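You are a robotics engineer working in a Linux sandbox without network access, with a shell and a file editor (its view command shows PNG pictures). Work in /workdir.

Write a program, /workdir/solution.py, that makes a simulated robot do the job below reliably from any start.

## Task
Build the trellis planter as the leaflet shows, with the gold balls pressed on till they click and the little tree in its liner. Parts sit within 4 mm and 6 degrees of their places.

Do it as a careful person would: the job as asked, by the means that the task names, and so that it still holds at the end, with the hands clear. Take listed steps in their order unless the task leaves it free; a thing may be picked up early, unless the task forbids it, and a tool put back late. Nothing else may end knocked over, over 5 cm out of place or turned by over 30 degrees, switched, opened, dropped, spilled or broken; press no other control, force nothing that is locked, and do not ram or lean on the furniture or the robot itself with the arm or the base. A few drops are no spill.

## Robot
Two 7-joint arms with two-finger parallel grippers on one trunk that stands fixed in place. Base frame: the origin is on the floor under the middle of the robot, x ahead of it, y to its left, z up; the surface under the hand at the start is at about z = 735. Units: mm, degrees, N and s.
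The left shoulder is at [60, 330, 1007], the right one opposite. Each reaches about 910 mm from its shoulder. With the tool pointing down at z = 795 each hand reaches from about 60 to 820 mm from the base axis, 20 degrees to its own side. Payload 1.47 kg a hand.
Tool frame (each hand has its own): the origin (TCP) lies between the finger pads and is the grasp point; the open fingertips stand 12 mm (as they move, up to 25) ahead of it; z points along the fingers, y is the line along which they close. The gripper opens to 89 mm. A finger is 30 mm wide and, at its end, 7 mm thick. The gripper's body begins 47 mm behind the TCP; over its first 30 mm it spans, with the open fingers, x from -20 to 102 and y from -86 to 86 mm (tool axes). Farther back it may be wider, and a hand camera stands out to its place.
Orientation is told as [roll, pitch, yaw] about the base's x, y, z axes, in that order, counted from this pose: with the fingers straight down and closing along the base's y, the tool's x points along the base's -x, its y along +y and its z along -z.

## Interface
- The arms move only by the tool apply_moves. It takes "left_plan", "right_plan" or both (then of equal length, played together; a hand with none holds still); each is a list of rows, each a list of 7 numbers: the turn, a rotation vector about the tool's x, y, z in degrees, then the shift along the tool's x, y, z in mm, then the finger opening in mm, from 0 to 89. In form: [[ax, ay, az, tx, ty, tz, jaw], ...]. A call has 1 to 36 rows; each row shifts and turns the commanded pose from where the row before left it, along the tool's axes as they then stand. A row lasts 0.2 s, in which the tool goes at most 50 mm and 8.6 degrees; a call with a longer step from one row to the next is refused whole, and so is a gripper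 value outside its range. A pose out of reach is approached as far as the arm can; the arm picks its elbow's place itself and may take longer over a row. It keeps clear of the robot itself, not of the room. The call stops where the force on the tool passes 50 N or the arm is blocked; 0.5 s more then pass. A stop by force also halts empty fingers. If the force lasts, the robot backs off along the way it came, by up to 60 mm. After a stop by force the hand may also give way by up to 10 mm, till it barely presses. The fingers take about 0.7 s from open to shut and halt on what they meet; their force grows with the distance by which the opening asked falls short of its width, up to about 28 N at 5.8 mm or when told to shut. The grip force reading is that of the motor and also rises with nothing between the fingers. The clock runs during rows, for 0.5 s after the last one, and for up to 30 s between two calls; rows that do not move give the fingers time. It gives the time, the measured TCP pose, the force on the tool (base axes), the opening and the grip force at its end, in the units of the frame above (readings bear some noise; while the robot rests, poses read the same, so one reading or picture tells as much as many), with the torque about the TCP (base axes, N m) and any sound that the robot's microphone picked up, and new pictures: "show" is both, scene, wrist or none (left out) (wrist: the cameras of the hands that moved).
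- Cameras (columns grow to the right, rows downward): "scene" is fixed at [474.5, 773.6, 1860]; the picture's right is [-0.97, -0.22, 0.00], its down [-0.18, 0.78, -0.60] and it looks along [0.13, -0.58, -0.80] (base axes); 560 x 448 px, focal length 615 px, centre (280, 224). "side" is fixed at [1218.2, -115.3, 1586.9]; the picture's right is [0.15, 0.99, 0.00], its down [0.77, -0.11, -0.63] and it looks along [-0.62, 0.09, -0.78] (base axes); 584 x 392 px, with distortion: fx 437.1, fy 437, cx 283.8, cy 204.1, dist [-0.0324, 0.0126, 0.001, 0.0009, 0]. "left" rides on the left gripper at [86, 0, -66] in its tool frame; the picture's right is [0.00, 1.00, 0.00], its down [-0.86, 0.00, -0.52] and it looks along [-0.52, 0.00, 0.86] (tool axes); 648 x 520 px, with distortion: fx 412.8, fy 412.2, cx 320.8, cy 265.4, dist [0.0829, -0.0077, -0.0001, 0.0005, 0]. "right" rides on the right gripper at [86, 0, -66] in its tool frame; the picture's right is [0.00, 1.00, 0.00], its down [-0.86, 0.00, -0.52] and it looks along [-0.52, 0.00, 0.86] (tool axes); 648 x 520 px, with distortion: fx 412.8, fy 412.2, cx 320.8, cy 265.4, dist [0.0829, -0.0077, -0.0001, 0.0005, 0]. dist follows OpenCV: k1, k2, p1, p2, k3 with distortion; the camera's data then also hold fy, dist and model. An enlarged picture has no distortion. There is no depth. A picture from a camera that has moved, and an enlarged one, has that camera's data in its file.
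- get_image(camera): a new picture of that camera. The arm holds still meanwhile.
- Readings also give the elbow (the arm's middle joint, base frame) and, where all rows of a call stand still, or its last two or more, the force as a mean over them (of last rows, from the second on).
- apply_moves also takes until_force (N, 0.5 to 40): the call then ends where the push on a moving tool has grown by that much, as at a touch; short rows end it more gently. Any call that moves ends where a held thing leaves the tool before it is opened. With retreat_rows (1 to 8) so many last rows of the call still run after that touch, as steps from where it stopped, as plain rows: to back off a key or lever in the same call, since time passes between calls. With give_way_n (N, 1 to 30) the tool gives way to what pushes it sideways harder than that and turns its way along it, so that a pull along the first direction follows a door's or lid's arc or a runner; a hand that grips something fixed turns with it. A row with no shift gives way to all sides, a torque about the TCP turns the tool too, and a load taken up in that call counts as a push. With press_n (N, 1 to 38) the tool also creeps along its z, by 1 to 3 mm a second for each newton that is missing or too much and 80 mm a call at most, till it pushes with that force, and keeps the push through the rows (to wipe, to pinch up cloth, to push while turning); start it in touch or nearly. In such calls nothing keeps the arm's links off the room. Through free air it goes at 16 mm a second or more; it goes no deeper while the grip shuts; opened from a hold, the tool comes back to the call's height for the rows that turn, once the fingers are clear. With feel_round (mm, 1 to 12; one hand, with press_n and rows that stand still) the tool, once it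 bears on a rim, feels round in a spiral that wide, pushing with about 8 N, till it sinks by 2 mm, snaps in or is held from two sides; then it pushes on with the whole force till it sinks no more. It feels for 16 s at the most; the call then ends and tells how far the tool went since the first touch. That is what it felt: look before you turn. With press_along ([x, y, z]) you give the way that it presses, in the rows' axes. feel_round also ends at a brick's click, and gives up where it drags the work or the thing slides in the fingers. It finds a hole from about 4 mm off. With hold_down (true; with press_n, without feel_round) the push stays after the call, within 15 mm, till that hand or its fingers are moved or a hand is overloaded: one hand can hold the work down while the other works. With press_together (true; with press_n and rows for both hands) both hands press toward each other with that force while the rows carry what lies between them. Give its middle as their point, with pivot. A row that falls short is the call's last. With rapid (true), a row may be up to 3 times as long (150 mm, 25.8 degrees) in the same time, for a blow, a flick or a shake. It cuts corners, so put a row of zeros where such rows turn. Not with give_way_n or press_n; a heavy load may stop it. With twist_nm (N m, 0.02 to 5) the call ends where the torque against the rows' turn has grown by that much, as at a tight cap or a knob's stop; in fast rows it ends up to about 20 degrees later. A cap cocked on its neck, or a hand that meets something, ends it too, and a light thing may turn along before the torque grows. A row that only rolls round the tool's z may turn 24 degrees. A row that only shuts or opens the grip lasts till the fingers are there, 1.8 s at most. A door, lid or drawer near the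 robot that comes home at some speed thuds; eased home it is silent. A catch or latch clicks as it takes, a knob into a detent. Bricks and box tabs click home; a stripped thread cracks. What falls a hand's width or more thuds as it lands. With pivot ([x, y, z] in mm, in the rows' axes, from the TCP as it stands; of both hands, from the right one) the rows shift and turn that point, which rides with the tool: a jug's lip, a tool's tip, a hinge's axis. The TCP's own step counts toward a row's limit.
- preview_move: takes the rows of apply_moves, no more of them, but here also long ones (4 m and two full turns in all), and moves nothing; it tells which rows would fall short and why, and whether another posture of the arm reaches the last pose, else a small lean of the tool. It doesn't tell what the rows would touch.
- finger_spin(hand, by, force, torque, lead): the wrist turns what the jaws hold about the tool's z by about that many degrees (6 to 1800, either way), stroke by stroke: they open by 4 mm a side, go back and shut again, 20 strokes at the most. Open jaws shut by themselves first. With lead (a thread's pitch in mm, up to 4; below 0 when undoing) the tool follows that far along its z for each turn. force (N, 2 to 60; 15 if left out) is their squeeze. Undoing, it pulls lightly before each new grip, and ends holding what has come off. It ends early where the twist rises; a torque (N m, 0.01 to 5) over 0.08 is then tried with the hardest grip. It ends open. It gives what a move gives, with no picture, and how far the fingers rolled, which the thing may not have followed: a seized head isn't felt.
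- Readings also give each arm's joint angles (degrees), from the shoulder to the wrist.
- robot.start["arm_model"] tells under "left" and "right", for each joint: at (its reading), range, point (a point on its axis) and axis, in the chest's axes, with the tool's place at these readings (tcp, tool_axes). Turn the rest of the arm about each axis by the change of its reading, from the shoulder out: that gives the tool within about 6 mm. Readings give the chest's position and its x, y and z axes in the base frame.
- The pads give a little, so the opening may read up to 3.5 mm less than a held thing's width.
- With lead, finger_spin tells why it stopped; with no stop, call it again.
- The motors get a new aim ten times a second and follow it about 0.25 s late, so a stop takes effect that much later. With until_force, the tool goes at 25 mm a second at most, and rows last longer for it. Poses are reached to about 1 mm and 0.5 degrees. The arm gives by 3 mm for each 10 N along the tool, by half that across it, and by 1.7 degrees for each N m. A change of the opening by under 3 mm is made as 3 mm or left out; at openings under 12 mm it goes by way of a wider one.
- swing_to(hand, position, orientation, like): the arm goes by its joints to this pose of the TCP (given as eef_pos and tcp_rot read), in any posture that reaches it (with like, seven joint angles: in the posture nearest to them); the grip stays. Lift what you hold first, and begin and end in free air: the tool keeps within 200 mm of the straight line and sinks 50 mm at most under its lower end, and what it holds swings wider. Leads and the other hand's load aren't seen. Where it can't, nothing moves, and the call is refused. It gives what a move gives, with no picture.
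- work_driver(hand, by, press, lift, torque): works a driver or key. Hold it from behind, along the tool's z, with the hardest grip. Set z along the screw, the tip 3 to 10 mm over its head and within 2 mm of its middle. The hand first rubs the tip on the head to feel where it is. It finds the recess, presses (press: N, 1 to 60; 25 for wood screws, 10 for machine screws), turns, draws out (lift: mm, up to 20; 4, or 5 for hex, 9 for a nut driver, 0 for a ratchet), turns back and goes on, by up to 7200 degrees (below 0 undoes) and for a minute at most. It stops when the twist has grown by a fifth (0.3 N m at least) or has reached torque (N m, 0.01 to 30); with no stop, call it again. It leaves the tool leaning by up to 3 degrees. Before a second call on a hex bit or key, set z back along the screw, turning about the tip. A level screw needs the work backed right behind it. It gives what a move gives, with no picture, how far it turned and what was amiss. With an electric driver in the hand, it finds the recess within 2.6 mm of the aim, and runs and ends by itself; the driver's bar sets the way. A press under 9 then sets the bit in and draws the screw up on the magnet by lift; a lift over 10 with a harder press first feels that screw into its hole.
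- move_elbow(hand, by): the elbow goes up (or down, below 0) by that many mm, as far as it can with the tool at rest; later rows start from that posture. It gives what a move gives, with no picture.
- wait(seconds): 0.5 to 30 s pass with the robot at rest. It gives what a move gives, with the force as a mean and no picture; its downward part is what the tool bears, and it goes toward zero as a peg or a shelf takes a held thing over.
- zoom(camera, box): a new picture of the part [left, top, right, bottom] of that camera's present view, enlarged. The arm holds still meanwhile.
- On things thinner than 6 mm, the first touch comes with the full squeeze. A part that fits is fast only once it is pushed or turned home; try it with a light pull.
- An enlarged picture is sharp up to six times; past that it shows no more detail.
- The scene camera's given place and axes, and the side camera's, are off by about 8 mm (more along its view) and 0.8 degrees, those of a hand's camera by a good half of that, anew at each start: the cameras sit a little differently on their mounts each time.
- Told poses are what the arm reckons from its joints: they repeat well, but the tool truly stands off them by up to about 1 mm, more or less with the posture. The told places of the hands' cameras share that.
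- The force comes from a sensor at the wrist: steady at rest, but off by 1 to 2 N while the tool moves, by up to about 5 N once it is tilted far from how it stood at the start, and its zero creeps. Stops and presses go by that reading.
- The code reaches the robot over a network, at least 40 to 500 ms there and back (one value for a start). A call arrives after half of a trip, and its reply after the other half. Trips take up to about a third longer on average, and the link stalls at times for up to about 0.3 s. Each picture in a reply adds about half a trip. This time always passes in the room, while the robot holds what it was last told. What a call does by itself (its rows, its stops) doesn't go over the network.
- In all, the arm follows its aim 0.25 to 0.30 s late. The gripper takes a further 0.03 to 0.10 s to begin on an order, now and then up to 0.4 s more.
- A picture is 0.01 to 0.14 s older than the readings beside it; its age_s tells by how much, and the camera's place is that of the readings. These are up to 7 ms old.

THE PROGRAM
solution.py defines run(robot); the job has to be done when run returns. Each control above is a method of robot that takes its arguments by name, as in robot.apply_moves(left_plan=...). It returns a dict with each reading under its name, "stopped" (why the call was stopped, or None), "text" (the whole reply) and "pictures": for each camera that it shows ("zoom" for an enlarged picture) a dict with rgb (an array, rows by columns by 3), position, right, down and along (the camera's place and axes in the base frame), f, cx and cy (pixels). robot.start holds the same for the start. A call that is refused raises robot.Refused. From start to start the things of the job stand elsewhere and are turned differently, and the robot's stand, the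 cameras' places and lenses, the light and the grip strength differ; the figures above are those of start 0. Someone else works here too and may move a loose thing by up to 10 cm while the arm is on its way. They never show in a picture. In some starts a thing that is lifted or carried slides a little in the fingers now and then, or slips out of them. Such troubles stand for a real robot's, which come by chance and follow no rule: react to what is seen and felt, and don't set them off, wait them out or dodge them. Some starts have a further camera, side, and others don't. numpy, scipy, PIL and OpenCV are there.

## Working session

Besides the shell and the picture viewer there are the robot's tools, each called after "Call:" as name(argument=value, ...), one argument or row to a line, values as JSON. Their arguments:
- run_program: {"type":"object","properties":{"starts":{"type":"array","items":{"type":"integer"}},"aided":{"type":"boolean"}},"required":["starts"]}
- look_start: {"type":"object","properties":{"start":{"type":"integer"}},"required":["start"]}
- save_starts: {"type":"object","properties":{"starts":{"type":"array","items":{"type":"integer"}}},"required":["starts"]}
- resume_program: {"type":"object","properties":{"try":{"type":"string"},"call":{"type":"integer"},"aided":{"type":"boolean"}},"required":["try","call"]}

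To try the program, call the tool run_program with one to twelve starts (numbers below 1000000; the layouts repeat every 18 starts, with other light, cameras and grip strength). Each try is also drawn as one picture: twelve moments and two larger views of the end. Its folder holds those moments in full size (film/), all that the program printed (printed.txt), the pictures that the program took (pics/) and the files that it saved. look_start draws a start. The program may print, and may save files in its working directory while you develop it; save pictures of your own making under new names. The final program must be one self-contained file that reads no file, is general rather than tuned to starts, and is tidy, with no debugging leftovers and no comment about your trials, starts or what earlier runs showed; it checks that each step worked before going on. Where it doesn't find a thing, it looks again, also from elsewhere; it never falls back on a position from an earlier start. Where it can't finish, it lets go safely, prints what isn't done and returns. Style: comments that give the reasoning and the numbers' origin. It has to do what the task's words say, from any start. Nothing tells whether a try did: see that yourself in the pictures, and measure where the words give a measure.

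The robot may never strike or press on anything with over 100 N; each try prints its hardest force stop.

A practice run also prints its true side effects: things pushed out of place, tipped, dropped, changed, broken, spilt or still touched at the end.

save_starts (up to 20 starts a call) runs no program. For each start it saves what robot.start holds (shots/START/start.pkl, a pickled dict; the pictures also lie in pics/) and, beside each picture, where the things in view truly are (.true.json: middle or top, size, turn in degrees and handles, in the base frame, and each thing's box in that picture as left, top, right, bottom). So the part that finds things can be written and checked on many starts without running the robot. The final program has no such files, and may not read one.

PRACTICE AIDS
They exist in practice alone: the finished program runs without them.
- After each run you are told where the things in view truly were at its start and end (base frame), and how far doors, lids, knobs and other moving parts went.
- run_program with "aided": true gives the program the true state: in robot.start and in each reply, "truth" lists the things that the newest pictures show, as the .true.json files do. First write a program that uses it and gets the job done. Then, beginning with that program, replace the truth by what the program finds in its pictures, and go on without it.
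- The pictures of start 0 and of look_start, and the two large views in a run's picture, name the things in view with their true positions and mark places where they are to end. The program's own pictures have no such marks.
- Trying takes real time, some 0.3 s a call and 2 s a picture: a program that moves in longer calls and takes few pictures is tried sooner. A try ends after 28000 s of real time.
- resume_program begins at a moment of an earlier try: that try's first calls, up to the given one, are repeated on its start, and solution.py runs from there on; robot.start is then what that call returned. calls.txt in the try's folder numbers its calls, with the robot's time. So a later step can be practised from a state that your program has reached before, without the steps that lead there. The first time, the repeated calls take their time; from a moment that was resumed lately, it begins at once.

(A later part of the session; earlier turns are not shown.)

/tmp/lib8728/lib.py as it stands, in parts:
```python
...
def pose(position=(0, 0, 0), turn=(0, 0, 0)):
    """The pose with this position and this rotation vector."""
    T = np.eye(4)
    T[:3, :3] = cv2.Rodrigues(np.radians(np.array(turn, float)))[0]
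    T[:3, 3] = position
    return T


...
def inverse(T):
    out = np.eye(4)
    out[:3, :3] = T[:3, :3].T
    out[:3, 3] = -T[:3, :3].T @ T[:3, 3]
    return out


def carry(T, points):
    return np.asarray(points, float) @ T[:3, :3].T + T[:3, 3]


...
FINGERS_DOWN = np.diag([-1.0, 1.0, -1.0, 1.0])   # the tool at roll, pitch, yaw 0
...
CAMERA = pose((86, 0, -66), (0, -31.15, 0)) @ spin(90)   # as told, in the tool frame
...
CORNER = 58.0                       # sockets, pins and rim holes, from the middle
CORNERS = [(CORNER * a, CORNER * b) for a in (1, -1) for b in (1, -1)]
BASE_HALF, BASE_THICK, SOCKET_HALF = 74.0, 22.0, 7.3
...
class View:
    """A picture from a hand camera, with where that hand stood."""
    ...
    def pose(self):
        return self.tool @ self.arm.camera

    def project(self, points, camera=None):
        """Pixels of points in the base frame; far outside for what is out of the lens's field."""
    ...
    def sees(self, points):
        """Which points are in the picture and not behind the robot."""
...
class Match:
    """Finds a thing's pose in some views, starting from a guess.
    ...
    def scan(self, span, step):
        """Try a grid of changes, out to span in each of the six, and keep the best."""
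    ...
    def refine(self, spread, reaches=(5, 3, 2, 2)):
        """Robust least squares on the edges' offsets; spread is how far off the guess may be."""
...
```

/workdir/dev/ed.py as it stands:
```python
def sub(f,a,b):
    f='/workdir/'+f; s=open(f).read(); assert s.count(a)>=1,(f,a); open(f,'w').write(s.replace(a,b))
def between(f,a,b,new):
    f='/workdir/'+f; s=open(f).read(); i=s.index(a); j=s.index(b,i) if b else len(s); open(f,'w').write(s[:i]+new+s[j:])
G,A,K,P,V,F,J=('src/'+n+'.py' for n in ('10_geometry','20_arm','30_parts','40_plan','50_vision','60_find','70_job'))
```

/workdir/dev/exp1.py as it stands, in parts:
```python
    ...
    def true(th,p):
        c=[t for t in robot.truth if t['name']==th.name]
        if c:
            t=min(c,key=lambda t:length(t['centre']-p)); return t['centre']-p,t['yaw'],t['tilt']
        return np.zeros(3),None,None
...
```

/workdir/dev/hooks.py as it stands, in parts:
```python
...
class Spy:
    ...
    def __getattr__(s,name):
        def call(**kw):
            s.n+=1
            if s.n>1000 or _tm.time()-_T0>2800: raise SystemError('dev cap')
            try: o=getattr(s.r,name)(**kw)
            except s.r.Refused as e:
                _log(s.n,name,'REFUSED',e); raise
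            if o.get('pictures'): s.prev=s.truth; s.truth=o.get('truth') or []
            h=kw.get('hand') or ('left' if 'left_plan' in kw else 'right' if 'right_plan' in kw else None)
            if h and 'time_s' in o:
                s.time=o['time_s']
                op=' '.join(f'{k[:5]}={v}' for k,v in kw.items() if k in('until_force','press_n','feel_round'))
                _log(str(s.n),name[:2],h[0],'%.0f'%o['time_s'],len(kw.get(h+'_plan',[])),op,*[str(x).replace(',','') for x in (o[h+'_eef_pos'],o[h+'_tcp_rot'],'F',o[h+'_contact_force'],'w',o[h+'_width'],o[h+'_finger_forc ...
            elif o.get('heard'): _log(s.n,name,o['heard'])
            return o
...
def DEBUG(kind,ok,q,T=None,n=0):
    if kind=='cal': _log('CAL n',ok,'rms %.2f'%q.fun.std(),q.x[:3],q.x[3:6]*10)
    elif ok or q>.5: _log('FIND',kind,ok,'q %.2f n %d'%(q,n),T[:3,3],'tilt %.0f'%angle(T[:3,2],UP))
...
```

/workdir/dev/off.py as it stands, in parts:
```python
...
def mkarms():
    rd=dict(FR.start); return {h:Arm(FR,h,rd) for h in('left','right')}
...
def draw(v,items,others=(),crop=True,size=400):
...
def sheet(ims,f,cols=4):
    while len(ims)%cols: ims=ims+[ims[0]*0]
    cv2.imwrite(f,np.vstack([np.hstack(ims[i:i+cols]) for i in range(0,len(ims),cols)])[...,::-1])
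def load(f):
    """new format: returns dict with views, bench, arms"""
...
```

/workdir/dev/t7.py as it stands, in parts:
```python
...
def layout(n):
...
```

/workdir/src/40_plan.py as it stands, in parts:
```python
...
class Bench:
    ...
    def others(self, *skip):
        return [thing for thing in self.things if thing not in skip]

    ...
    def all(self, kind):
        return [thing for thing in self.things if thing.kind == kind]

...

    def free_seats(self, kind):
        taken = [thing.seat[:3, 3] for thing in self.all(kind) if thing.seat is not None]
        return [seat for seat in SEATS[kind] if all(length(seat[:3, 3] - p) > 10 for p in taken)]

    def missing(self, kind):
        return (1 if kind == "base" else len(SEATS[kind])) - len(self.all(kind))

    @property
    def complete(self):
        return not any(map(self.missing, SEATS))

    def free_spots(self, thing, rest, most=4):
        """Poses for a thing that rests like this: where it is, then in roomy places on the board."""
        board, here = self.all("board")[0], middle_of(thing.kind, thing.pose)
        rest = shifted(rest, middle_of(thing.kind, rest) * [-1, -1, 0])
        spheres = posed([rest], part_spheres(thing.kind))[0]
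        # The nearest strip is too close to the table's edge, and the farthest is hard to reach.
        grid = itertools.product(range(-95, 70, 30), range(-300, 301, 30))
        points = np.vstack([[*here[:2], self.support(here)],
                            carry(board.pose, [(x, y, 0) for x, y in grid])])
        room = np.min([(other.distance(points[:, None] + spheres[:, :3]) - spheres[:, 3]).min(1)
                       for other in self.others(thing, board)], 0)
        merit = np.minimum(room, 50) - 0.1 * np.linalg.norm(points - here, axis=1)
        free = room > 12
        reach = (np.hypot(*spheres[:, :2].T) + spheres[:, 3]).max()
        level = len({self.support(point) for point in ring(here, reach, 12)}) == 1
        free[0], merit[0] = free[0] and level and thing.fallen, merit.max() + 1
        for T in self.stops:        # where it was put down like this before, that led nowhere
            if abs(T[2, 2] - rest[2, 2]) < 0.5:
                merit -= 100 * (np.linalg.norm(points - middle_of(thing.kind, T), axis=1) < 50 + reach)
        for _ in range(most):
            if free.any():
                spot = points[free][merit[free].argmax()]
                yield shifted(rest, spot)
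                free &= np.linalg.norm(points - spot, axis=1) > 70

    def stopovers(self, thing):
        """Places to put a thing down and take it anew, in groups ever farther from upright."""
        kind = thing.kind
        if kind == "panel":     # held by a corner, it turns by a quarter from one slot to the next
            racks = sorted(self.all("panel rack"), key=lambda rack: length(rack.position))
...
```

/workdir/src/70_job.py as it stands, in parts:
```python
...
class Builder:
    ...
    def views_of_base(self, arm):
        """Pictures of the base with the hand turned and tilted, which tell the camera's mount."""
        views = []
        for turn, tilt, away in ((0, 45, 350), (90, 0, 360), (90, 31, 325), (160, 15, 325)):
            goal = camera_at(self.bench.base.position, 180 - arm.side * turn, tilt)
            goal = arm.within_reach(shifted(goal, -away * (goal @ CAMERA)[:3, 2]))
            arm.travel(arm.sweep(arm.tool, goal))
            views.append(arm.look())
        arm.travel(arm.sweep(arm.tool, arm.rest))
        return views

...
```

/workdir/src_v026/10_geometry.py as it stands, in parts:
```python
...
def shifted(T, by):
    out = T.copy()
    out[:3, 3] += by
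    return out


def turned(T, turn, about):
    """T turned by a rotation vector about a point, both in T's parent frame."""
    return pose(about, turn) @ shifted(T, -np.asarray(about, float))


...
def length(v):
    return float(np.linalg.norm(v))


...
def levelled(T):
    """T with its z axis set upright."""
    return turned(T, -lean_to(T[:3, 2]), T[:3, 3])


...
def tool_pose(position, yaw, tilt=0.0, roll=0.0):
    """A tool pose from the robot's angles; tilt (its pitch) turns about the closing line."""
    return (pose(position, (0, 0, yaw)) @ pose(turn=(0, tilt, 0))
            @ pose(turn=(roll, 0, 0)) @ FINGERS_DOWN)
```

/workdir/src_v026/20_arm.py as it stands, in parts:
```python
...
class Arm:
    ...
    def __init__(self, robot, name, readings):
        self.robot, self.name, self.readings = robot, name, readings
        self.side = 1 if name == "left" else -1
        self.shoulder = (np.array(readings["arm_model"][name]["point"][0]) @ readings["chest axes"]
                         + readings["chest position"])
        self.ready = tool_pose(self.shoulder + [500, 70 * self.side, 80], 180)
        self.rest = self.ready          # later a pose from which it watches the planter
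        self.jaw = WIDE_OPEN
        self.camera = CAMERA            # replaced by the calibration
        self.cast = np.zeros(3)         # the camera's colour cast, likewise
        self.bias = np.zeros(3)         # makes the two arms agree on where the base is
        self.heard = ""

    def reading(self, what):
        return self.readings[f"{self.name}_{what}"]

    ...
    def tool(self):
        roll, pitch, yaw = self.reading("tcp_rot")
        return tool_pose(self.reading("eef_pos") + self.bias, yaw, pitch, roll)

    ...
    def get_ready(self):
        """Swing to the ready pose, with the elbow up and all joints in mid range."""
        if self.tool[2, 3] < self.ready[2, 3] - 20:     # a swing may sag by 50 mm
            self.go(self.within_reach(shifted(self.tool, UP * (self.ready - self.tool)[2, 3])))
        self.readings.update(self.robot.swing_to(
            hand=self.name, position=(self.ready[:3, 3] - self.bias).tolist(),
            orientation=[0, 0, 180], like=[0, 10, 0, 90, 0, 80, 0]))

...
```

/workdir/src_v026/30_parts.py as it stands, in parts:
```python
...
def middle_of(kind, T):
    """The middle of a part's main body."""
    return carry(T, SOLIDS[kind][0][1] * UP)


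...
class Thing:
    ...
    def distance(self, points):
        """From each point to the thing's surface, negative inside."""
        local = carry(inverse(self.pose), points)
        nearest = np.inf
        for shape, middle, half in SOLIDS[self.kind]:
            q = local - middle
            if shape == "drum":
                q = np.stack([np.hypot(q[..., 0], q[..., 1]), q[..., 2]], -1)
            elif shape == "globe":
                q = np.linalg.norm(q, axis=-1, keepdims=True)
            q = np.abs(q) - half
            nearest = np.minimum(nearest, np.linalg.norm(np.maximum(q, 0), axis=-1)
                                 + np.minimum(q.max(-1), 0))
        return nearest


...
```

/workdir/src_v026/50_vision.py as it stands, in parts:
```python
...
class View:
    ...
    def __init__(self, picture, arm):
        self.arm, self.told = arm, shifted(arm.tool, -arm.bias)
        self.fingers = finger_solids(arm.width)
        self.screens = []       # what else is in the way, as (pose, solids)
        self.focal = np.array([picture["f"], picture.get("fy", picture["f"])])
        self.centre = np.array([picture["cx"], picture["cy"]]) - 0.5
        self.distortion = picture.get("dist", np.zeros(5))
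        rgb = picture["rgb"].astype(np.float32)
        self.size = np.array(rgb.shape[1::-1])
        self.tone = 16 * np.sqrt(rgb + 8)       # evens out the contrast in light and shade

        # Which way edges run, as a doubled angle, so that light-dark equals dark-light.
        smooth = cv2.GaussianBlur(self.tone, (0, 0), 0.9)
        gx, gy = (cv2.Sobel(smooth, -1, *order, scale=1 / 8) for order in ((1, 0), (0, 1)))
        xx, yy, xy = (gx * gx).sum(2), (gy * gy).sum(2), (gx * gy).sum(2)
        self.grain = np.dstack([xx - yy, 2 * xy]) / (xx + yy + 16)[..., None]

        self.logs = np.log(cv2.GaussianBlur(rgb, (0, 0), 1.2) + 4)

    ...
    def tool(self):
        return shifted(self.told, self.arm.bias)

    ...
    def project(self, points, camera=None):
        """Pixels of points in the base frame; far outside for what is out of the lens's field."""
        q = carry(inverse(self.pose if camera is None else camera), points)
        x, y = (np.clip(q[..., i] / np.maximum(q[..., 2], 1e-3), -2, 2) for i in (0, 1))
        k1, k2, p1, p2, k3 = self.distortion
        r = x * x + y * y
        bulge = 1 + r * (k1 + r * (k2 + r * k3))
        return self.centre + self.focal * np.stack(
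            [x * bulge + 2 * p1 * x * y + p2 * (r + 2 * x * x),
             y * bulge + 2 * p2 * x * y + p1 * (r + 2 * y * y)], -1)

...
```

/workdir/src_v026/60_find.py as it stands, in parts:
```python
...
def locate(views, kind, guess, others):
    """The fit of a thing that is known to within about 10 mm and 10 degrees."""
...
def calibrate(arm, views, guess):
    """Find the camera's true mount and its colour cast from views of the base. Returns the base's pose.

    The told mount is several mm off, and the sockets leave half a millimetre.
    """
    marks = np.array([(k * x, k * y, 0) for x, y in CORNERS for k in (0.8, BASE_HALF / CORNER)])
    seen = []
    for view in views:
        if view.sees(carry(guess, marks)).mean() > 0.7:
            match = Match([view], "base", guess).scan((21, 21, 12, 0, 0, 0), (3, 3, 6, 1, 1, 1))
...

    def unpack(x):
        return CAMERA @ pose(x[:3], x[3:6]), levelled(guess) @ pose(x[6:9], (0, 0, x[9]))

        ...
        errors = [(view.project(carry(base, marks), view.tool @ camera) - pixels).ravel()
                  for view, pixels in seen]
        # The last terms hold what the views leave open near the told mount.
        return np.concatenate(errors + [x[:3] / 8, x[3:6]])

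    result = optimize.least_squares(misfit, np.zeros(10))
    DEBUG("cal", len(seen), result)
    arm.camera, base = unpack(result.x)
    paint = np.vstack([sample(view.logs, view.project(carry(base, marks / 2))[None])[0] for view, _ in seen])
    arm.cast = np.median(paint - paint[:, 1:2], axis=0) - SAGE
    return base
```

```bash
cd /workdir/dev && cat > t32.py <<'E'
from off import *
import lib
Y0={}
def y0(n):
    for f in glob.glob(f'/workdir/shots/{n%18}/pics/*.true.json'):
        for t in json.load(open(f))['things']:
            if t['name']=='planter rim': return t['centre'][1]
def views_of(d,hand,lo=1,hi=92):
    a=mkarms()[hand]; out=[]
    for n,f in sorted((int(os.path.basename(f).split('_')[0]),f) for f in glob.glob(f'/workdir/runs/{d}/pics/*_{hand}.json')):
        if not lo<=n<=hi: continue
        j=json.load(open(f)); C=np.eye(4); C[:3,:3]=Rotation.from_matrix(np.array([j['right'],j['down'],j['along']]).T).as_matrix(); C[:3,3]=j['position']; T=C@inverse(CAMERA)
        a.readings[hand+'_eef_pos']=T[:3,3]; a.readings[hand+'_tcp_rot']=Rotation.from_matrix((T@FINGERS_DOWN)[:3,:3]).as_euler('xyz',degrees=True)
        j['rgb']=cv2.imread(f[:-4]+'png')[...,::-1].copy(); v=View(j,a); v.rgb=j['rgb']; v.name=os.path.basename(f)[:-1]; out.append(v)
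    return a,out
marks = np.array([(k * x, k * y, 0) for x, y in CORNERS for k in (0.8, BASE_HALF / CORNER)])
def seen_of(vs,guess):
    seen=[]
    for view in vs:
        if view.sees(carry(guess, marks)).mean() > 0.7:
            m = Match([view], "base", guess).scan((21, 21, 12, 0, 0, 0), (3, 3, 6, 1, 1, 1))
            if m.refine((20, 20, 20, 2, 2, 5), (10, 6, 3, 2, 2)).quality > 0.7: seen.append((view, view.project(carry(m.pose, marks)),m))
    return seen
def solve(seen,guess,wf=1e3,wt=1e3):
    def misfit(x):
        camera,base=CAMERA @ pose(x[:3], x[3:6]), guess @ pose(x[6:9], (x[11], x[12], x[9]))
        e=[(v.centre+(v.project(carry(base, marks), v.tool @ camera)-v.centre)*(1+x[10]/100) - p).ravel() for v,p,_ in seen]
        return np.concatenate(e+[x[:3]/8,x[3:6],[x[10]*wf],x[11:13]*wt])
    r=optimize.least_squares(misfit,np.zeros(13)); return r
if __name__=='__main__':
  for d in sys.argv[1:]:
    ims=[]
    for h in('left','right'):
        a,vs=views_of(d,h); g=pose((615,y0(int(d.split('start')[1])),767)); seen=seen_of(vs,g)
        for tag,kw in(('plain',{}),('focal',dict(wf=.5)),('tilt',dict(wt=1)),('both',dict(wf=.5,wt=1))):
            r=solve(seen,g,**kw); print(d,h[0],tag,'rms %.2f'%r.fun.std(),r.x[:3],r.x[3:6]*10,'base',r.x[6:9],'f %.2f'%r.x[10],r.x[11:]*10,'per view',np.sqrt((r.fun[:16*len(seen)].reshape(-1,16)**2).mean(1)))
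        ims+=[draw(v,[('base',m.pose,(255,0,0))],size=300) for v,_,m in seen]
    sheet(ims,f'/tmp/cal_{d}.png',4)
E
python3 t32.py 027_start81 015_start65
```

```text
027_start81 l plain rms 1.02 [-8.1 -1.4  5.4] [-3.7  6.8  1.5] base [ 2.9 -0.3 -4.6] f 0.00 [ 0. -0.] per view [1.  1.3 1.3 1.2 0.5 0.8]
027_start81 l focal rms 1.02 [-8.2 -1.5  4.8] [-3.9  6.9  1.5] base [ 2.9 -0.3 -4.6] f 0.19 [ 0. -0.] per view [1.  1.3 1.3 1.2 0.5 0.8]
027_start81 l tilt rms 1.02 [-7.9 -1.6  5.3] [-4.1  6.4  1.2] base [ 2.9 -0.4 -4.5] f 0.00 [ 2.4 -1.1] per view [1.  1.3 1.3 1.2 0.5 0.7]
027_start81 l both rms 1.02 [-8.  -1.7  4.5] [-4.3  6.7  1.2] base [ 2.8 -0.4 -4.5] f 0.26 [ 2.5 -1. ] per view [1.  1.3 1.3 1.2 0.5 0.7]
027_start81 r plain rms 0.51 [  1.8  -2.7 -14.3] [ 1.8  0.3 -0.7] base [-2.  -2.   1.3] f -0.00 [-0.  0.] per view [0.3 0.5 0.8 0.5 0.3 0.5]
027_start81 r focal rms 0.51 [  1.8  -2.6 -13.7] [ 1.9  0.4 -0.7] base [-2.  -2.   1.4] f -0.17 [-0.  0.] per view [0.3 0.5 0.8 0.5 0.3 0.5]
027_start81 r tilt rms 0.51 [  1.7  -2.9 -14.3] [ 1.5  0.4 -0.5] base [-2.  -2.   1.4] f -0.00 [-1.6  0.2] per view [0.3 0.5 0.8 0.5 0.3 0.5]
027_start81 r both rms 0.51 [  1.7  -2.8 -13.9] [ 1.6  0.5 -0.5] base [-2.  -2.   1.4] f -0.12 [-1.5  0.2] per view [0.3 0.5 0.8 0.5 0.3 0.5]
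015_start65 l plain rms 0.19 [ 2.5  0.1 -5.8] [ 4.1 -1.8  1.9] base [ 0.  -2.  -0.5] f -0.00 [ 0. -0.] per view [0.1 0.2 0.3 0.1 0.2 0.2]
015_start65 l focal rms 0.19 [ 2.5  0.1 -5.5] [ 4.1 -1.8  1.9] base [ 0.  -2.  -0.5] f -0.08 [ 0. -0.] per view [0.1 0.2 0.3 0.1 0.2 0.2]
015_start65 l tilt rms 0.18 [ 2.5  0.2 -5.8] [ 4.2 -1.9  1.9] base [ 0.  -2.  -0.5] f -0.00 [ 0.7 -2. ] per view [0.1 0.2 0.2 0.1 0.1 0.2]
015_start65 l both rms 0.18 [ 2.6  0.2 -5.4] [ 4.3 -2.   2. ] base [ 0.  -2.  -0.5] f -0.12 [ 0.6 -2. ] per view [0.1 0.2 0.2 0.1 0.1 0.2]
015_start65 r plain rms 0.25 [ 0.5  2.2 -6.1] [-2.5 -0.9 -1.7] base [-2.1 -0.2 -0.1] f -0.00 [-0. -0.] per view [0.2 0.4 0.3 0.2 0.2 0.2]
015_start65 r focal rms 0.25 [ 0.4  2.2 -5.5] [-2.4 -0.8 -1.7] base [-2.1 -0.2 -0. ] f -0.19 [-0. -0.] per view [0.2 0.4 0.3 0.2 0.2 0.2]
015_start65 r tilt rms 0.25 [ 0.4  2.1 -6.2] [-2.6 -0.8 -1.7] base [-2.1 -0.2 -0. ] f -0.00 [-0.8 -0.9] per view [0.2 0.4 0.3 0.2 0.2 0.2]
015_start65 r both rms 0.25 [ 0.3  2.2 -5.6] [-2.5 -0.7 -1.7] base [-2.1 -0.2 -0. ] f -0.19 [-0.8 -0.9] per view [0.2 0.4 0.3 0.2 0.2 0.2]
```

View /tmp/cal_027_start81.png

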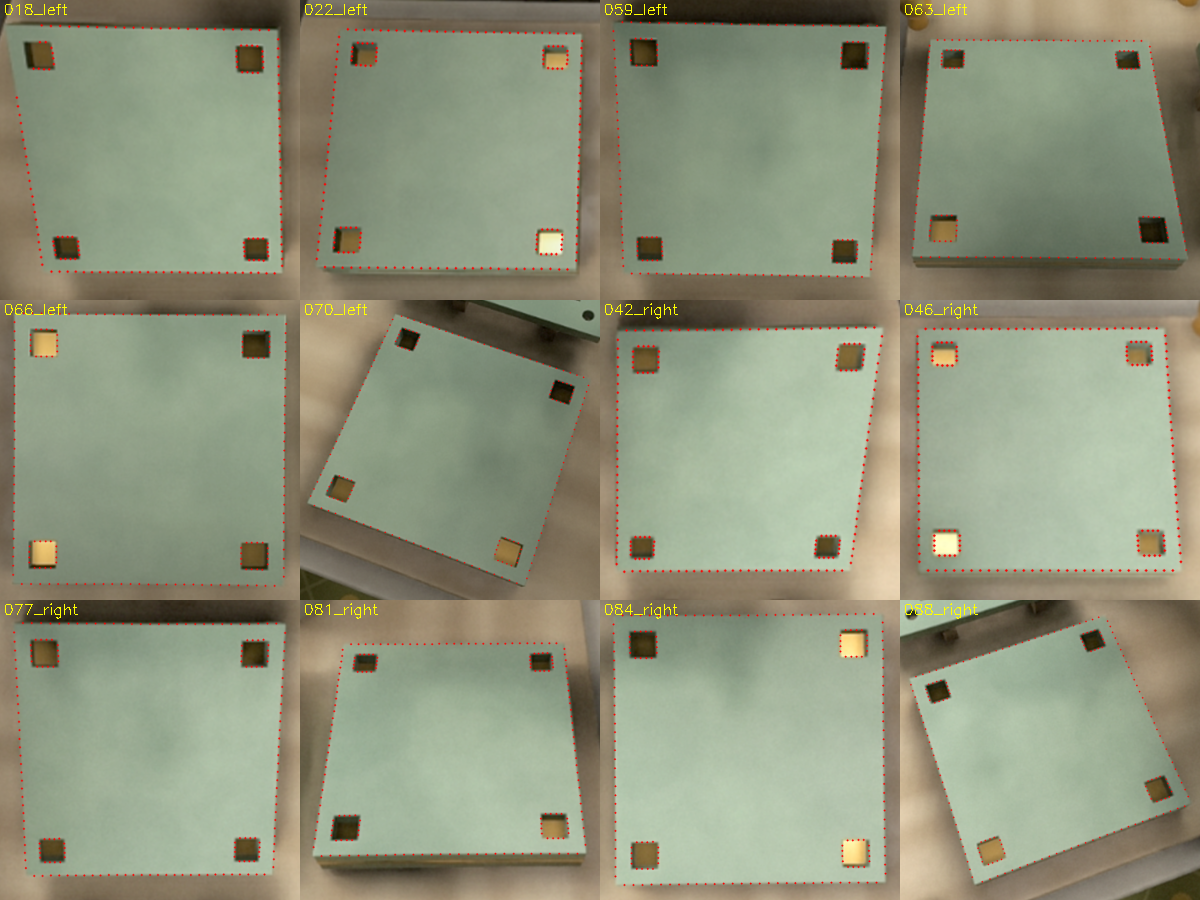

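```bash
cd /workdir/dev && cat > t33.py <<'E'
from t32 import *
import re
def joints(d,hand):
    o=[]
    for l in open(f'/workdir/runs/{d}/log.txt'):
        m=re.match(r'\d+ (?:ap|sw) '+hand[0]+r' .*?\[(.*?)\].* q \[(.*?)\]',l)
        if m: o.append((np.array(m[1].split(),float),np.array(m[2].split(),float)))
        if len(o)>30: break
    return o
def axes(hand,q):
    M=FR.start['arm_model'][hand]; T=np.eye(4); out=[]
    for i in range(7):
        p=carry(T,np.array(M['point'][i],float)); ax=T[:3,:3]@M['axis'][i]; out.append((p+FR.start['chest position'],ax))
        T=turned(T,ax*(q[i]-M['at'][i]),p)
    return out
def solve2(seen,guess,AX,wl=1e3,wj=1e3):
    d0=seen[0][0].distortion; c0=seen[0][0].centre.copy(); f0=seen[0][0].focal.copy()
    def misfit(x):
        camera,base=CAMERA @ pose(x[:3], x[3:6]), guess @ pose(x[6:9], (0,0, x[9])); e=[]
        for (v,p,_),ax in zip(seen,AX):
            T=v.tool
            for (pt,a),dq in list(zip(ax,x[15:22]))[::-1]: T=turned(T,a*dq,pt)
            v=copy.copy(v); v.centre=c0+x[10:12]*3; v.focal=f0*(1+x[12:14]/100); v.distortion=np.array(d0)+[x[14]/100,0,0,0,0]
            e.append((v.project(carry(base, marks), T @ camera) - p).ravel())
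        return np.concatenate(e+[x[:3]/8,x[3:6],x[10:15]*wl,x[15:22]*wj])
    return optimize.least_squares(misfit,np.zeros(22))
if __name__=='__main__':
  for d in sys.argv[1:]:
    for h in('left','right'):
        a,vs=views_of(d,h); g=pose((615,y0(int(d.split('start')[1])),767)); seen=seen_of(vs,g); J=joints(d,h)
        Q=[min(J,key=lambda j:length(j[0]-v.tool[:3,3]))[1] for v,_,_ in seen]; AX=[axes(h,q) for q in Q]
        if '81' in d:
            for q,(v,_,m) in zip(Q,seen): print('   ',v.name,q.astype(int),'q %.2f'%m.quality,m.change)
        for tag,kw in(('plain',{}),('lens',dict(wl=.3)),('joint',dict(wj=2))):
            r=solve2(seen,g,AX,**kw); print(d,h[0],tag,'rms %.2f'%r.fun[:16*len(seen)].std(),r.x[:3],r.x[3:6]*10,'base',r.x[6:9],r.x[10:15] if tag=='lens' else r.x[15:]*10 if tag=='joint' else '')
E
python3 t33.py 027_start81 013_start48 015_start65
```

```text
    018_left.jso [-27 -40  58 142  13  15  27] q 1.00 [ 2.5 -3.3  3.6  0.5 -0.3 -0.7]
    022_left.jso [-131  -42  128   56   29   77    9] q 0.99 [ 5.7 -1.2  0.   0.4  0.1 -0.5]
    059_left.jso [-111   -2  154  124  -59   33   88] q 1.00 [ 2.1 -5.6  1.4  0.2 -0.3 -0.9]
    063_left.jso [-131  -49  153   43   20   91  -59] q 1.00 [ 0.  -3.4 -0.6  0.2  0.1 -0.3]
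    066_left.jso [-137  -26  150   90   47   66  -93] q 0.99 [-1.5 -0.8 -0.2  0.6 -0.1 -0.5]
    070_left.jso [-141  -51  153   41   31  102 -137] q 1.00 [-1.2  3.  -0.4  0.4 -0.4 -0.4]
027_start81 l plain rms 1.06 [-8.1 -1.4  5.4] [-3.7  6.8  1.5] base [ 2.9 -0.3 -4.6] 
027_start81 l lens rms 1.03 [-9.1 -1.7  6.7] [-2.7  2.7  2.5] base [ 2.9 -0.4 -4.6] [-1.5 -0.4 -0.6 -0.3  0.6]
027_start81 l joint rms 0.08 [-2.7  2.2  3.9] [-0.1 -1.2 -2. ] base [ 1.  -1.5 -1.3] [ 0.   1.2 -0.3 -1.2  3.5  2.7  0.4]
    042_right.jso [-27 -39  58 142  12  16  28] q 1.00 [ -0.5   0.3 -13.5  -0.6  -0.2  -0.2]
    046_right.jso [-130  -42  128   56   29   76    8] q 0.97 [ -9.8   1.  -13.2  -0.8   0.8   0.3]
    077_right.jso [-113    0  154  127  -61   32   89] q 1.00 [ -2.1  -0.7 -14.   -0.7  -0.4  -0.2]
    081_right.jso [-131  -50  150   42   22   92  -60] q 0.98 [ -4.4 -12.   -8.5  -0.1  -0.2   0.3]
    084_right.jso [-138  -25  150   91   47   66  -94] q 0.99 [ -4.4  -5.8 -13.2   0.3  -0.4   0.2]
    088_right.jso [-140  -48  152   47   30  100 -140] q 1.00 [  4.9  -6.6 -11.4   0.4  -0.1   0.3]
027_start81 r plain rms 0.50 [  1.8  -2.7 -14.3] [ 1.8  0.3 -0.7] base [-2.  -2.   1.3] 
027_start81 r lens rms 0.49 [  1.1  -2.8 -14.4] [ 1.9 -2.6 -0. ] base [-2.  -2.1  1.4] [-1.  -0.1  0.   0.1  0.1]
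027_start81 r joint rms 0.12 [  4.9  -5.3 -11.7] [-0.2 -3.9 -1.8] base [ 0.2 -1.  -0.1] [-0.   1.3  0.   0.3 -0.7 -2.3  0.6]
013_start48 l plain rms 0.50 [1.7 3.4 9. ] [-2.7 -3.1 -2.7] base [ 0.2 -1.3  0.3] 
013_start48 l lens rms 0.47 [2.1 4.1 8. ] [-6.9 -1.5 -2.8] base [ 0.3 -1.2  0.2] [0.6 1.3 0.3 0.3 0.7]
013_start48 l joint rms 0.17 [1.4 0.2 9.8] [-7.2 -2.8 -2.2] base [ 0.8  0.2 -1. ] [ 0.  -0.3 -1.5  1.3 -0.  -1.2  0.1]
013_start48 r plain rms 0.27 [-2.   0.6 -5.5] [ 2.1 -1.5 -4.5] base [-1.5  0.7  0.1] 
013_start48 r lens rms 0.27 [-2.4  1.  -4.9] [ 1.9 -1.  -4.9] base [-1.6  0.7  0.1] [-0.   0.2 -0.2 -0.1 -0.1]
013_start48 r joint rms 0.11 [-2.1 -0.1 -4.9] [ 1.3 -1.5 -3.9] base [-0.2  0.6  0.5] [-0.   0.3 -0.8 -0.7 -0.1 -0.4 -0.6]
015_start65 l plain rms 0.18 [ 2.5  0.1 -5.8] [ 4.1 -1.8  1.9] base [ 0.  -2.  -0.5] 
015_start65 l lens rms 0.16 [ 3.   0.2 -6.1] [ 3.6 -0.7  1.9] base [ 0.  -1.9 -0.5] [ 0.5  0.2  0.1  0.2 -0.1]
015_start65 l joint rms 0.15 [ 1.7 -0.5 -5. ] [ 3.8 -0.4  2.4] base [ 0.6 -1.9 -1.1] [-0.   0.4 -0.4  0.4  0.  -0.6 -0.8]
015_start65 r plain rms 0.25 [ 0.5  2.2 -6.1] [-2.5 -0.9 -1.7] base [-2.1 -0.2 -0.1] 
015_start65 r lens rms 0.23 [-0.2  2.1 -6. ] [-2.3 -2.8 -1.4] base [-2.1 -0.3 -0. ] [-0.7 -0.1 -0.1  0.  -0.1]
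015_start65 r joint rms 0.15 [ 1.4  1.3 -4.7] [-2.9 -2.6 -2.3] base [-0.4 -0.9 -0.6] [ 0.   0.9 -1.3  0.3 -0.1 -0.9 -1.3]
```

```bash
cd /workdir/dev && cat > e94.py <<'E'
from ed import *
between(A,'        self.shoulder = (np.array','        self.ready =','''        self.model = readings["arm_model"][name]
        self.chest = pose(readings["chest position"])
        self.chest[:3, :3] = np.transpose(readings["chest axes"])
        self.shoulder = carry(self.chest, self.model["point"][0])
''')
sub(A,'''        self.bias = np.zeros(3) ''','''        self.offsets = np.zeros(7)      # how far the joints' readings are off, likewise
        self.bias = np.zeros(3) ''')
between(A,'''    @property
    def tool(self):''','''    @property
    def force(self)''','''    @property
    def told(self):
        """The tool's pose as the arm reckons it from its joints."""
        roll, pitch, yaw = self.reading("tcp_rot")
        return tool_pose(self.reading("eef_pos"), yaw, pitch, roll)

    @property
    def levers(self):
        """For each joint, how one degree of it would turn and shift the tool."""
        link, levers = self.chest, []
        turns = np.subtract(self.reading("joint angles"), self.model["at"])
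        for point, axis, turn in zip(self.model["point"], self.model["axis"], turns):
            point, axis = carry(link, point), link[:3, :3] @ axis
            levers.append([*axis, *np.radians(np.cross(axis, self.reading("eef_pos") - point))])
            link = turned(link, axis * turn, point)
        return np.array(levers)

    def corrected(self, told, levers):
        turn, shift = (self.offsets @ levers).reshape(2, 3)
        return shifted(turned(told, turn, told[:3, 3]), shift + self.bias)

    @property
    def tool(self):
        return self.corrected(self.told, self.levers)

''')
sub(V,'self.arm, self.told = arm, shifted(arm.tool, -arm.bias)','self.arm, self.told, self.levers = arm, arm.told, arm.levers')
sub(V,'return shifted(self.told, self.arm.bias)','return self.arm.corrected(self.told, self.levers)')
between(F,'''    """Find the camera's true mount''','    marks = np.array','''    """Find the camera's mount and colour cast, and the joints' offsets, from views of the base.

    The told mount is several mm off, and the sockets leave half a millimetre. Returns the base's pose.
    """
''')
between(F,'    def unpack(x):\n        return CAMERA','    paint = np.vstack','''    def adopt(x):
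        arm.camera, arm.offsets = CAMERA @ pose(x[:3], x[3:6]), x[10:]
        return levelled(guess) @ pose(x[6:9], (0, 0, x[9]))

    def misfit(x):
        base = adopt(x)
        errors = [(view.project(carry(base, marks)) - pixels).ravel() for view, pixels in seen]
        # The last terms hold what the views leave open near the told values. A pixel counts
        # as much as 8 mm or a degree at the mount, or half a degree in a joint.
        return np.concatenate(errors + [x[:3] / 8, x[3:6], 2 * x[10:]])

    result = optimize.least_squares(misfit, np.zeros(17))
    DEBUG("cal", len(seen), result)
    base = adopt(result.x)
''')
sub(J,'''        views = []
        for turn, tilt, away in''','''        arm.get_ready()     # the posture that it will work in
        views = []
        for turn, tilt, away in''')
E
python3 e94.py; cd ..; grep -n "\.force\b\|project(.*,.*camera\|def project" -A1 src/*.py | head; sed -n 8,95p src/10_geometry.py | grep -A8 "def turned\|def pose\|def shifted\|def carry"; sed -n 30,50p dev/off.py
sed -i "s/q.x\[:3\],q.x\[3:6\]\*10)/q.x[:3],q.x[3:6]*10,q.x[10:]*10)/" dev/hooks.py
```

```text
src/50_vision.py:215:    def project(self, points, camera=None):
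src/50_vision.py-216-        """Pixels of points in the base frame; far outside for what is out of the lens's field."""
def pose(position=(0, 0, 0), turn=(0, 0, 0)):
    """The pose with this position and this rotation vector."""
    T = np.eye(4)
    T[:3, :3] = cv2.Rodrigues(np.radians(np.array(turn, float)))[0]
    T[:3, 3] = position
    return T


def spin(angle):
--
def carry(T, points):
    return np.asarray(points, float) @ T[:3, :3].T + T[:3, 3]


def shifted(T, by):
    out = T.copy()
    out[:3, 3] += by
    return out


def turned(T, turn, about):
    """T turned by a rotation vector about a point, both in T's parent frame."""
    return pose(about, turn) @ shifted(T, -np.asarray(about, float))


def turn_between(A, B):
    """The rotation vector, in the parent frame, that turns A's axes into B's."""
    return Rotation.from_matrix(B[:3, :3] @ A[:3, :3].T).as_rotvec(degrees=True)

    d=pickle.load(open(f,'rb')); arms=mkarms()
    for n,(c,b,*k) in d['arms'].items(): arms[n].camera=c; arms[n].bias=b; arms[n].cast=k[0] if k else np.zeros(3)
    vs=[]
    for p in d['views']:
        a=arms[p['hand']]; a.readings.update(p['rd']); pic=dict(p['pic']); pic['rgb']=cv2.imdecode(pic['rgb'],1)
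        v=View(pic,a); v.told=p['told']; v.rgb=pic['rgb']; v.truth=p['truth']; v.name=f.split('_start')[-1].replace('/',' ')[:-4]+p['hand'][0]+'.pkl'; vs.append(v)
    for p in d['views'][:1]: arms[p['hand']].readings.update(p['rd'])
    if len(vs)==2: vs[1].mind(vs[0].arm)
    b=Bench()
    for k,T,s in d['things']: b.add(k,T).seat=s
    b.base=b.all('base')[0]; bd=b.all('board')[0]; b.table=bd.pose[2,3]-10; b.front=bd.pose[0,3]-BOARD_HALF[0]-35
    d.update(views=vs,bench=b,arms=arms)
    if 'others' in d: d['others']=[Thing(k,T) for k,T in d['others']]
    return d
```

```bash
cd /workdir/dev && cat > e95.py <<'E'
from ed import *
sub(V,'def project(self, points, camera=None):','def project(self, points):')
sub(V,'inverse(self.pose if camera is None else camera)','inverse(self.pose)')
between(A,'''    @property
    def force(self)''','''    @property
    def width(self)''','')
E
grep -n "force" ../src/*.py | grep -v "until_force" | cut -c1-140; python3 e95.py; cat > t34.py <<'E'
from t33 import *
def score(d,cal):
    k=load(sorted(glob.glob(f'/workdir/runs/{d}/*stock.pkl'))[0]); b=layout(int(d.split('start')[1])%18)
    def put(k):
        if cal:
            for h,a in k['arms'].items(): a.camera,a.offsets,a.bias=cal[h]
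    put(k); E=[];Q=[]
    for t in b.things:
        if t.kind in('post','rim','ball','liner') and not t.fallen:
            m=locate(k['views'],t.kind,t.pose,b.others(t,*b.all('board'),*b.all('pegs'))); Q.append(m.quality); E.append(middle_of(t.kind,m.pose)-middle_of(t.kind,t.pose))
    P=[]
    for f in sorted(glob.glob(f'/workdir/runs/{d}/*_pre_*.pkl')):
        if not any(x in f for x in('post','rim','ball')): continue
        k=load(f); put(k); t=min(b.all(k['kind']),key=lambda t:length(t.position-k['pose'][:3,3]))
        if length(t.position-k['pose'][:3,3])>8 or t.fallen: continue
        m=Match(k['views'],t.kind,t.pose,k['others'],pose(t.position)).scan((6,6,0,0,0,0),1.5).refine((3,3,.2,.2,.2,5)); P.append((m.pose-t.pose)[:2,3])
    E,P=np.array(E),np.array(P)
    return 'stock q %.2f min %.2f err %.1f max %.1f | close %.1f max %.1f'%(np.mean(Q),min(Q),np.linalg.norm(E,axis=1).mean(),np.linalg.norm(E,axis=1).max(),np.linalg.norm(P,axis=1).mean(),np.linalg.norm(P,axis=1).max())
from t7 import layout
for d in sys.argv[1:]:
    g=pose((615,y0(int(d.split('start')[1])),767)); R={}
    for h in('left','right'):
        a,vs=views_of(d,h); J=joints(d,h)
        for v in vs:
            a.readings[h+'_joint angles']=min(J,key=lambda j:length(j[0]-v.told[:3,3]))[1]; a.readings[h+'_eef_pos']=v.told[:3,3]; v.levers=a.levers
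        R[h]=a,calibrate(a,vs,g)[:3,3]
    mid=(R['left'][1]+R['right'][1])/2; cal={h:(a.camera,a.offsets,mid-p) for h,(a,p) in R.items()}
    print(d,'OLD',score(d,None),' NEW',score(d,cal),'base',mid-g[:3,3],'gap',R['left'][1]-R['right'][1],flush=True)
E
export OMP_NUM_THREADS=1; (python3 t34.py 027_start81 015_start65 013_start56 013_start50 013_start54 > /tmp/a.txt 2>&1 & python3 t34.py 013_start48 015_start67 013_start55 013_start58 015_start60 > /tmp/b.txt 2>&1; wait); cat /tmp/a.txt /tmp/b.txt
```

```text
../src/20_arm.py:79:    def force(self):
../src/20_arm.py:80:        return np.array(self.reading("contact_force"), float)
../src/70_job.py:306:        for force in (4, 9):        # the second is for a part that only rubs
../src/70_job.py:335:        for force in (25, 36):      # push fits take up to 24 N
027_start81 OLD stock q 0.68 min 0.53 err 2.0 max 5.4 | close 2.8 max 3.8  NEW stock q 0.81 min 0.67 err 1.5 max 2.3 | close 1.2 max 1.5 base [ 0.6 -1.2 -0.7] gap [ 0.9 -0.4 -1.2]
015_start65 OLD stock q 0.84 min 0.69 err 0.9 max 1.8 | close 1.5 max 6.3  NEW stock q 0.78 min 0.69 err 2.3 max 2.8 | close 2.2 max 6.5 base [ 0.1 -1.4 -0.9] gap [ 1.  -1.  -0.5]
013_start56 OLD stock q 0.83 min 0.63 err 0.6 max 1.0 | close 0.7 max 1.1  NEW stock q 0.80 min 0.60 err 2.3 max 3.3 | close 1.6 max 2.2 base [ 0.3 -0.8 -0.6] gap [ 0.9 -2.  -0.1]
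013_start50 OLD stock q 0.84 min 0.71 err 1.0 max 2.3 | close 1.0 max 2.1  NEW stock q 0.78 min 0.64 err 1.5 max 2.2 | close 2.2 max 2.8 base [-0.3  0.  -0.6] gap [ 2.9 -0.2 -1. ]
013_start54 OLD stock q 0.84 min 0.68 err 0.7 max 1.2 | close 0.9 max 1.4  NEW stock q 0.78 min 0.66 err 1.6 max 2.5 | close 1.1 max 1.5 base [ 0.   1.5 -0.5] gap [-0.8 -0.4 -1.5]
013_start48 OLD stock q 0.84 min 0.66 err 1.1 max 2.8 | close 1.7 max 2.4  NEW stock q 0.82 min 0.62 err 2.2 max 3.6 | close 2.5 max 3.6 base [ 0.3  0.4 -0.2] gap [ 1.  -0.3 -1.6]
015_start67 OLD stock q 0.81 min 0.71 err 2.1 max 2.5 | close 1.9 max 2.5  NEW stock q 0.80 min 0.73 err 2.2 max 3.1 | close 2.4 max 3.2 base [ 0.   0.7 -0.5] gap [-1.7 -0.4  0.3]
013_start55 OLD stock q 0.84 min 0.68 err 1.5 max 2.0 | close 1.5 max 2.3  NEW stock q 0.82 min 0.63 err 1.6 max 1.9 | close 0.9 max 1.3 base [ 0.  -1.5 -0.7] gap [ 1.6 -1.1 -0.2]
013_start58 OLD stock q 0.86 min 0.74 err 0.8 max 1.2 | close 0.5 max 0.7  NEW stock q 0.85 min 0.74 err 1.7 max 2.5 | close 1.3 max 1.8 base [-0.3 -1.1 -0.4] gap [ 0.6 -0.9 -0.7]
015_start60 OLD stock q 0.86 min 0.70 err 0.6 max 0.9 | close 0.6 max 1.1  NEW stock q 0.80 min 0.69 err 1.6 max 2.4 | close 1.4 max 2.1 base [ 0.3 -0.1 -0.4] gap [ 2.9 -0.1 -1. ]
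```

```bash
cd /workdir && md5sum solution.py dev/solution_v026.py && wc -l solution.py && diff -r src src_v026 | head -250
```

```text
ea9ca970663a740fc4488382478dd5b5  solution.py
ea9ca970663a740fc4488382478dd5b5  dev/solution_v026.py
2014 solution.py
diff -r src/20_arm.py src_v026/20_arm.py
37,40c37,38
<         self.model = readings["arm_model"][name]
<         self.chest = pose(readings["chest position"])
<         self.chest[:3, :3] = np.transpose(readings["chest axes"])
<         self.shoulder = carry(self.chest, self.model["point"][0])
---
>         self.shoulder = (np.array(readings["arm_model"][name]["point"][0]) @ readings["chest axes"]
>                          + readings["chest position"])
46d43
<         self.offsets = np.zeros(7)      # how far the joints' readings are off, likewise
54,55c51
<     def told(self):
<         """The tool's pose as the arm reckons it from its joints."""
---
>     def tool(self):
57c53
<         return tool_pose(self.reading("eef_pos"), yaw, pitch, roll)
---
>         return tool_pose(self.reading("eef_pos") + self.bias, yaw, pitch, roll)
60,76c56,57
<     def levers(self):
<         """For each joint, how one degree of it would turn and shift the tool."""
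<         link, levers = self.chest, []
<         turns = np.subtract(self.reading("joint angles"), self.model["at"])
<         for point, axis, turn in zip(self.model["point"], self.model["axis"], turns):
<             point, axis = carry(link, point), link[:3, :3] @ axis
<             levers.append([*axis, *np.radians(np.cross(axis, self.reading("eef_pos") - point))])
<             link = turned(link, axis * turn, point)
<         return np.array(levers)
< 
<     def corrected(self, told, levers):
<         turn, shift = (self.offsets @ levers).reshape(2, 3)
<         return shifted(turned(told, turn, told[:3, 3]), shift + self.bias)
< 
<     @property
<     def tool(self):
<         return self.corrected(self.told, self.levers)
---
>     def force(self):
>         return np.array(self.reading("contact_force"), float)
diff -r src/40_plan.py src_v026/40_plan.py
18d17
<         self.stops = []         # poses in which parts were put down since one was last built in
84,87c83
<         free[0], merit[0] = free[0] and level and thing.fallen, merit.max() + 1
<         for T in self.stops:        # where it was put down like this before, that led nowhere
<             if abs(T[2, 2] - rest[2, 2]) < 0.5:
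<                 merit -= 100 * (np.linalg.norm(points - middle_of(thing.kind, T), axis=1) < 50 + reach)
---
>         free[0], merit[0] = free[0] and level and thing.fallen, np.inf
diff -r src/50_vision.py src_v026/50_vision.py
168c168
<         self.arm, self.told, self.levers = arm, arm.told, arm.levers
---
>         self.arm, self.told = arm, shifted(arm.tool, -arm.bias)
209c209
<         return self.arm.corrected(self.told, self.levers)
---
>         return shifted(self.told, self.arm.bias)
215c215
<     def project(self, points):
---
>     def project(self, points, camera=None):
217c217
<         q = carry(inverse(self.pose), points)
---
>         q = carry(inverse(self.pose if camera is None else camera), points)
diff -r src/60_find.py src_v026/60_find.py
188c188
<     """Find the camera's mount and colour cast, and the joints' offsets, from views of the base.
---
>     """Find the camera's true mount and its colour cast from views of the base. Returns the base's pose.
190c190
<     The told mount is several mm off, and the sockets leave half a millimetre. Returns the base's pose.
---
>     The told mount is several mm off, and the sockets leave half a millimetre.
202,204c202,203
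<     def adopt(x):
<         arm.camera, arm.offsets = CAMERA @ pose(x[:3], x[3:6]), x[10:]
<         return levelled(guess) @ pose(x[6:9], (0, 0, x[9]))
---
>     def unpack(x):
>         return CAMERA @ pose(x[:3], x[3:6]), levelled(guess) @ pose(x[6:9], (0, 0, x[9]))
207,211c206,210
<         base = adopt(x)
<         errors = [(view.project(carry(base, marks)) - pixels).ravel() for view, pixels in seen]
<         # The last terms hold what the views leave open near the told values. A pixel counts
<         # as much as 8 mm or a degree at the mount, or half a degree in a joint.
<         return np.concatenate(errors + [x[:3] / 8, x[3:6], 2 * x[10:]])
---
>         camera, base = unpack(x)
>         errors = [(view.project(carry(base, marks), view.tool @ camera) - pixels).ravel()
>                   for view, pixels in seen]
>         # The last terms hold what the views leave open near the told mount.
>         return np.concatenate(errors + [x[:3] / 8, x[3:6]])
213c212
<     result = optimize.least_squares(misfit, np.zeros(17))
---
>     result = optimize.least_squares(misfit, np.zeros(10))
215c214
<     base = adopt(result.x)
---
>     arm.camera, base = unpack(result.x)
diff -r src/70_job.py src_v026/70_job.py
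48d47
<         arm.get_ready()     # the posture that it will work in
385d383
<             self.bench.stops.clear()
388d385
<             self.bench.stops.append(thing.pose)
```

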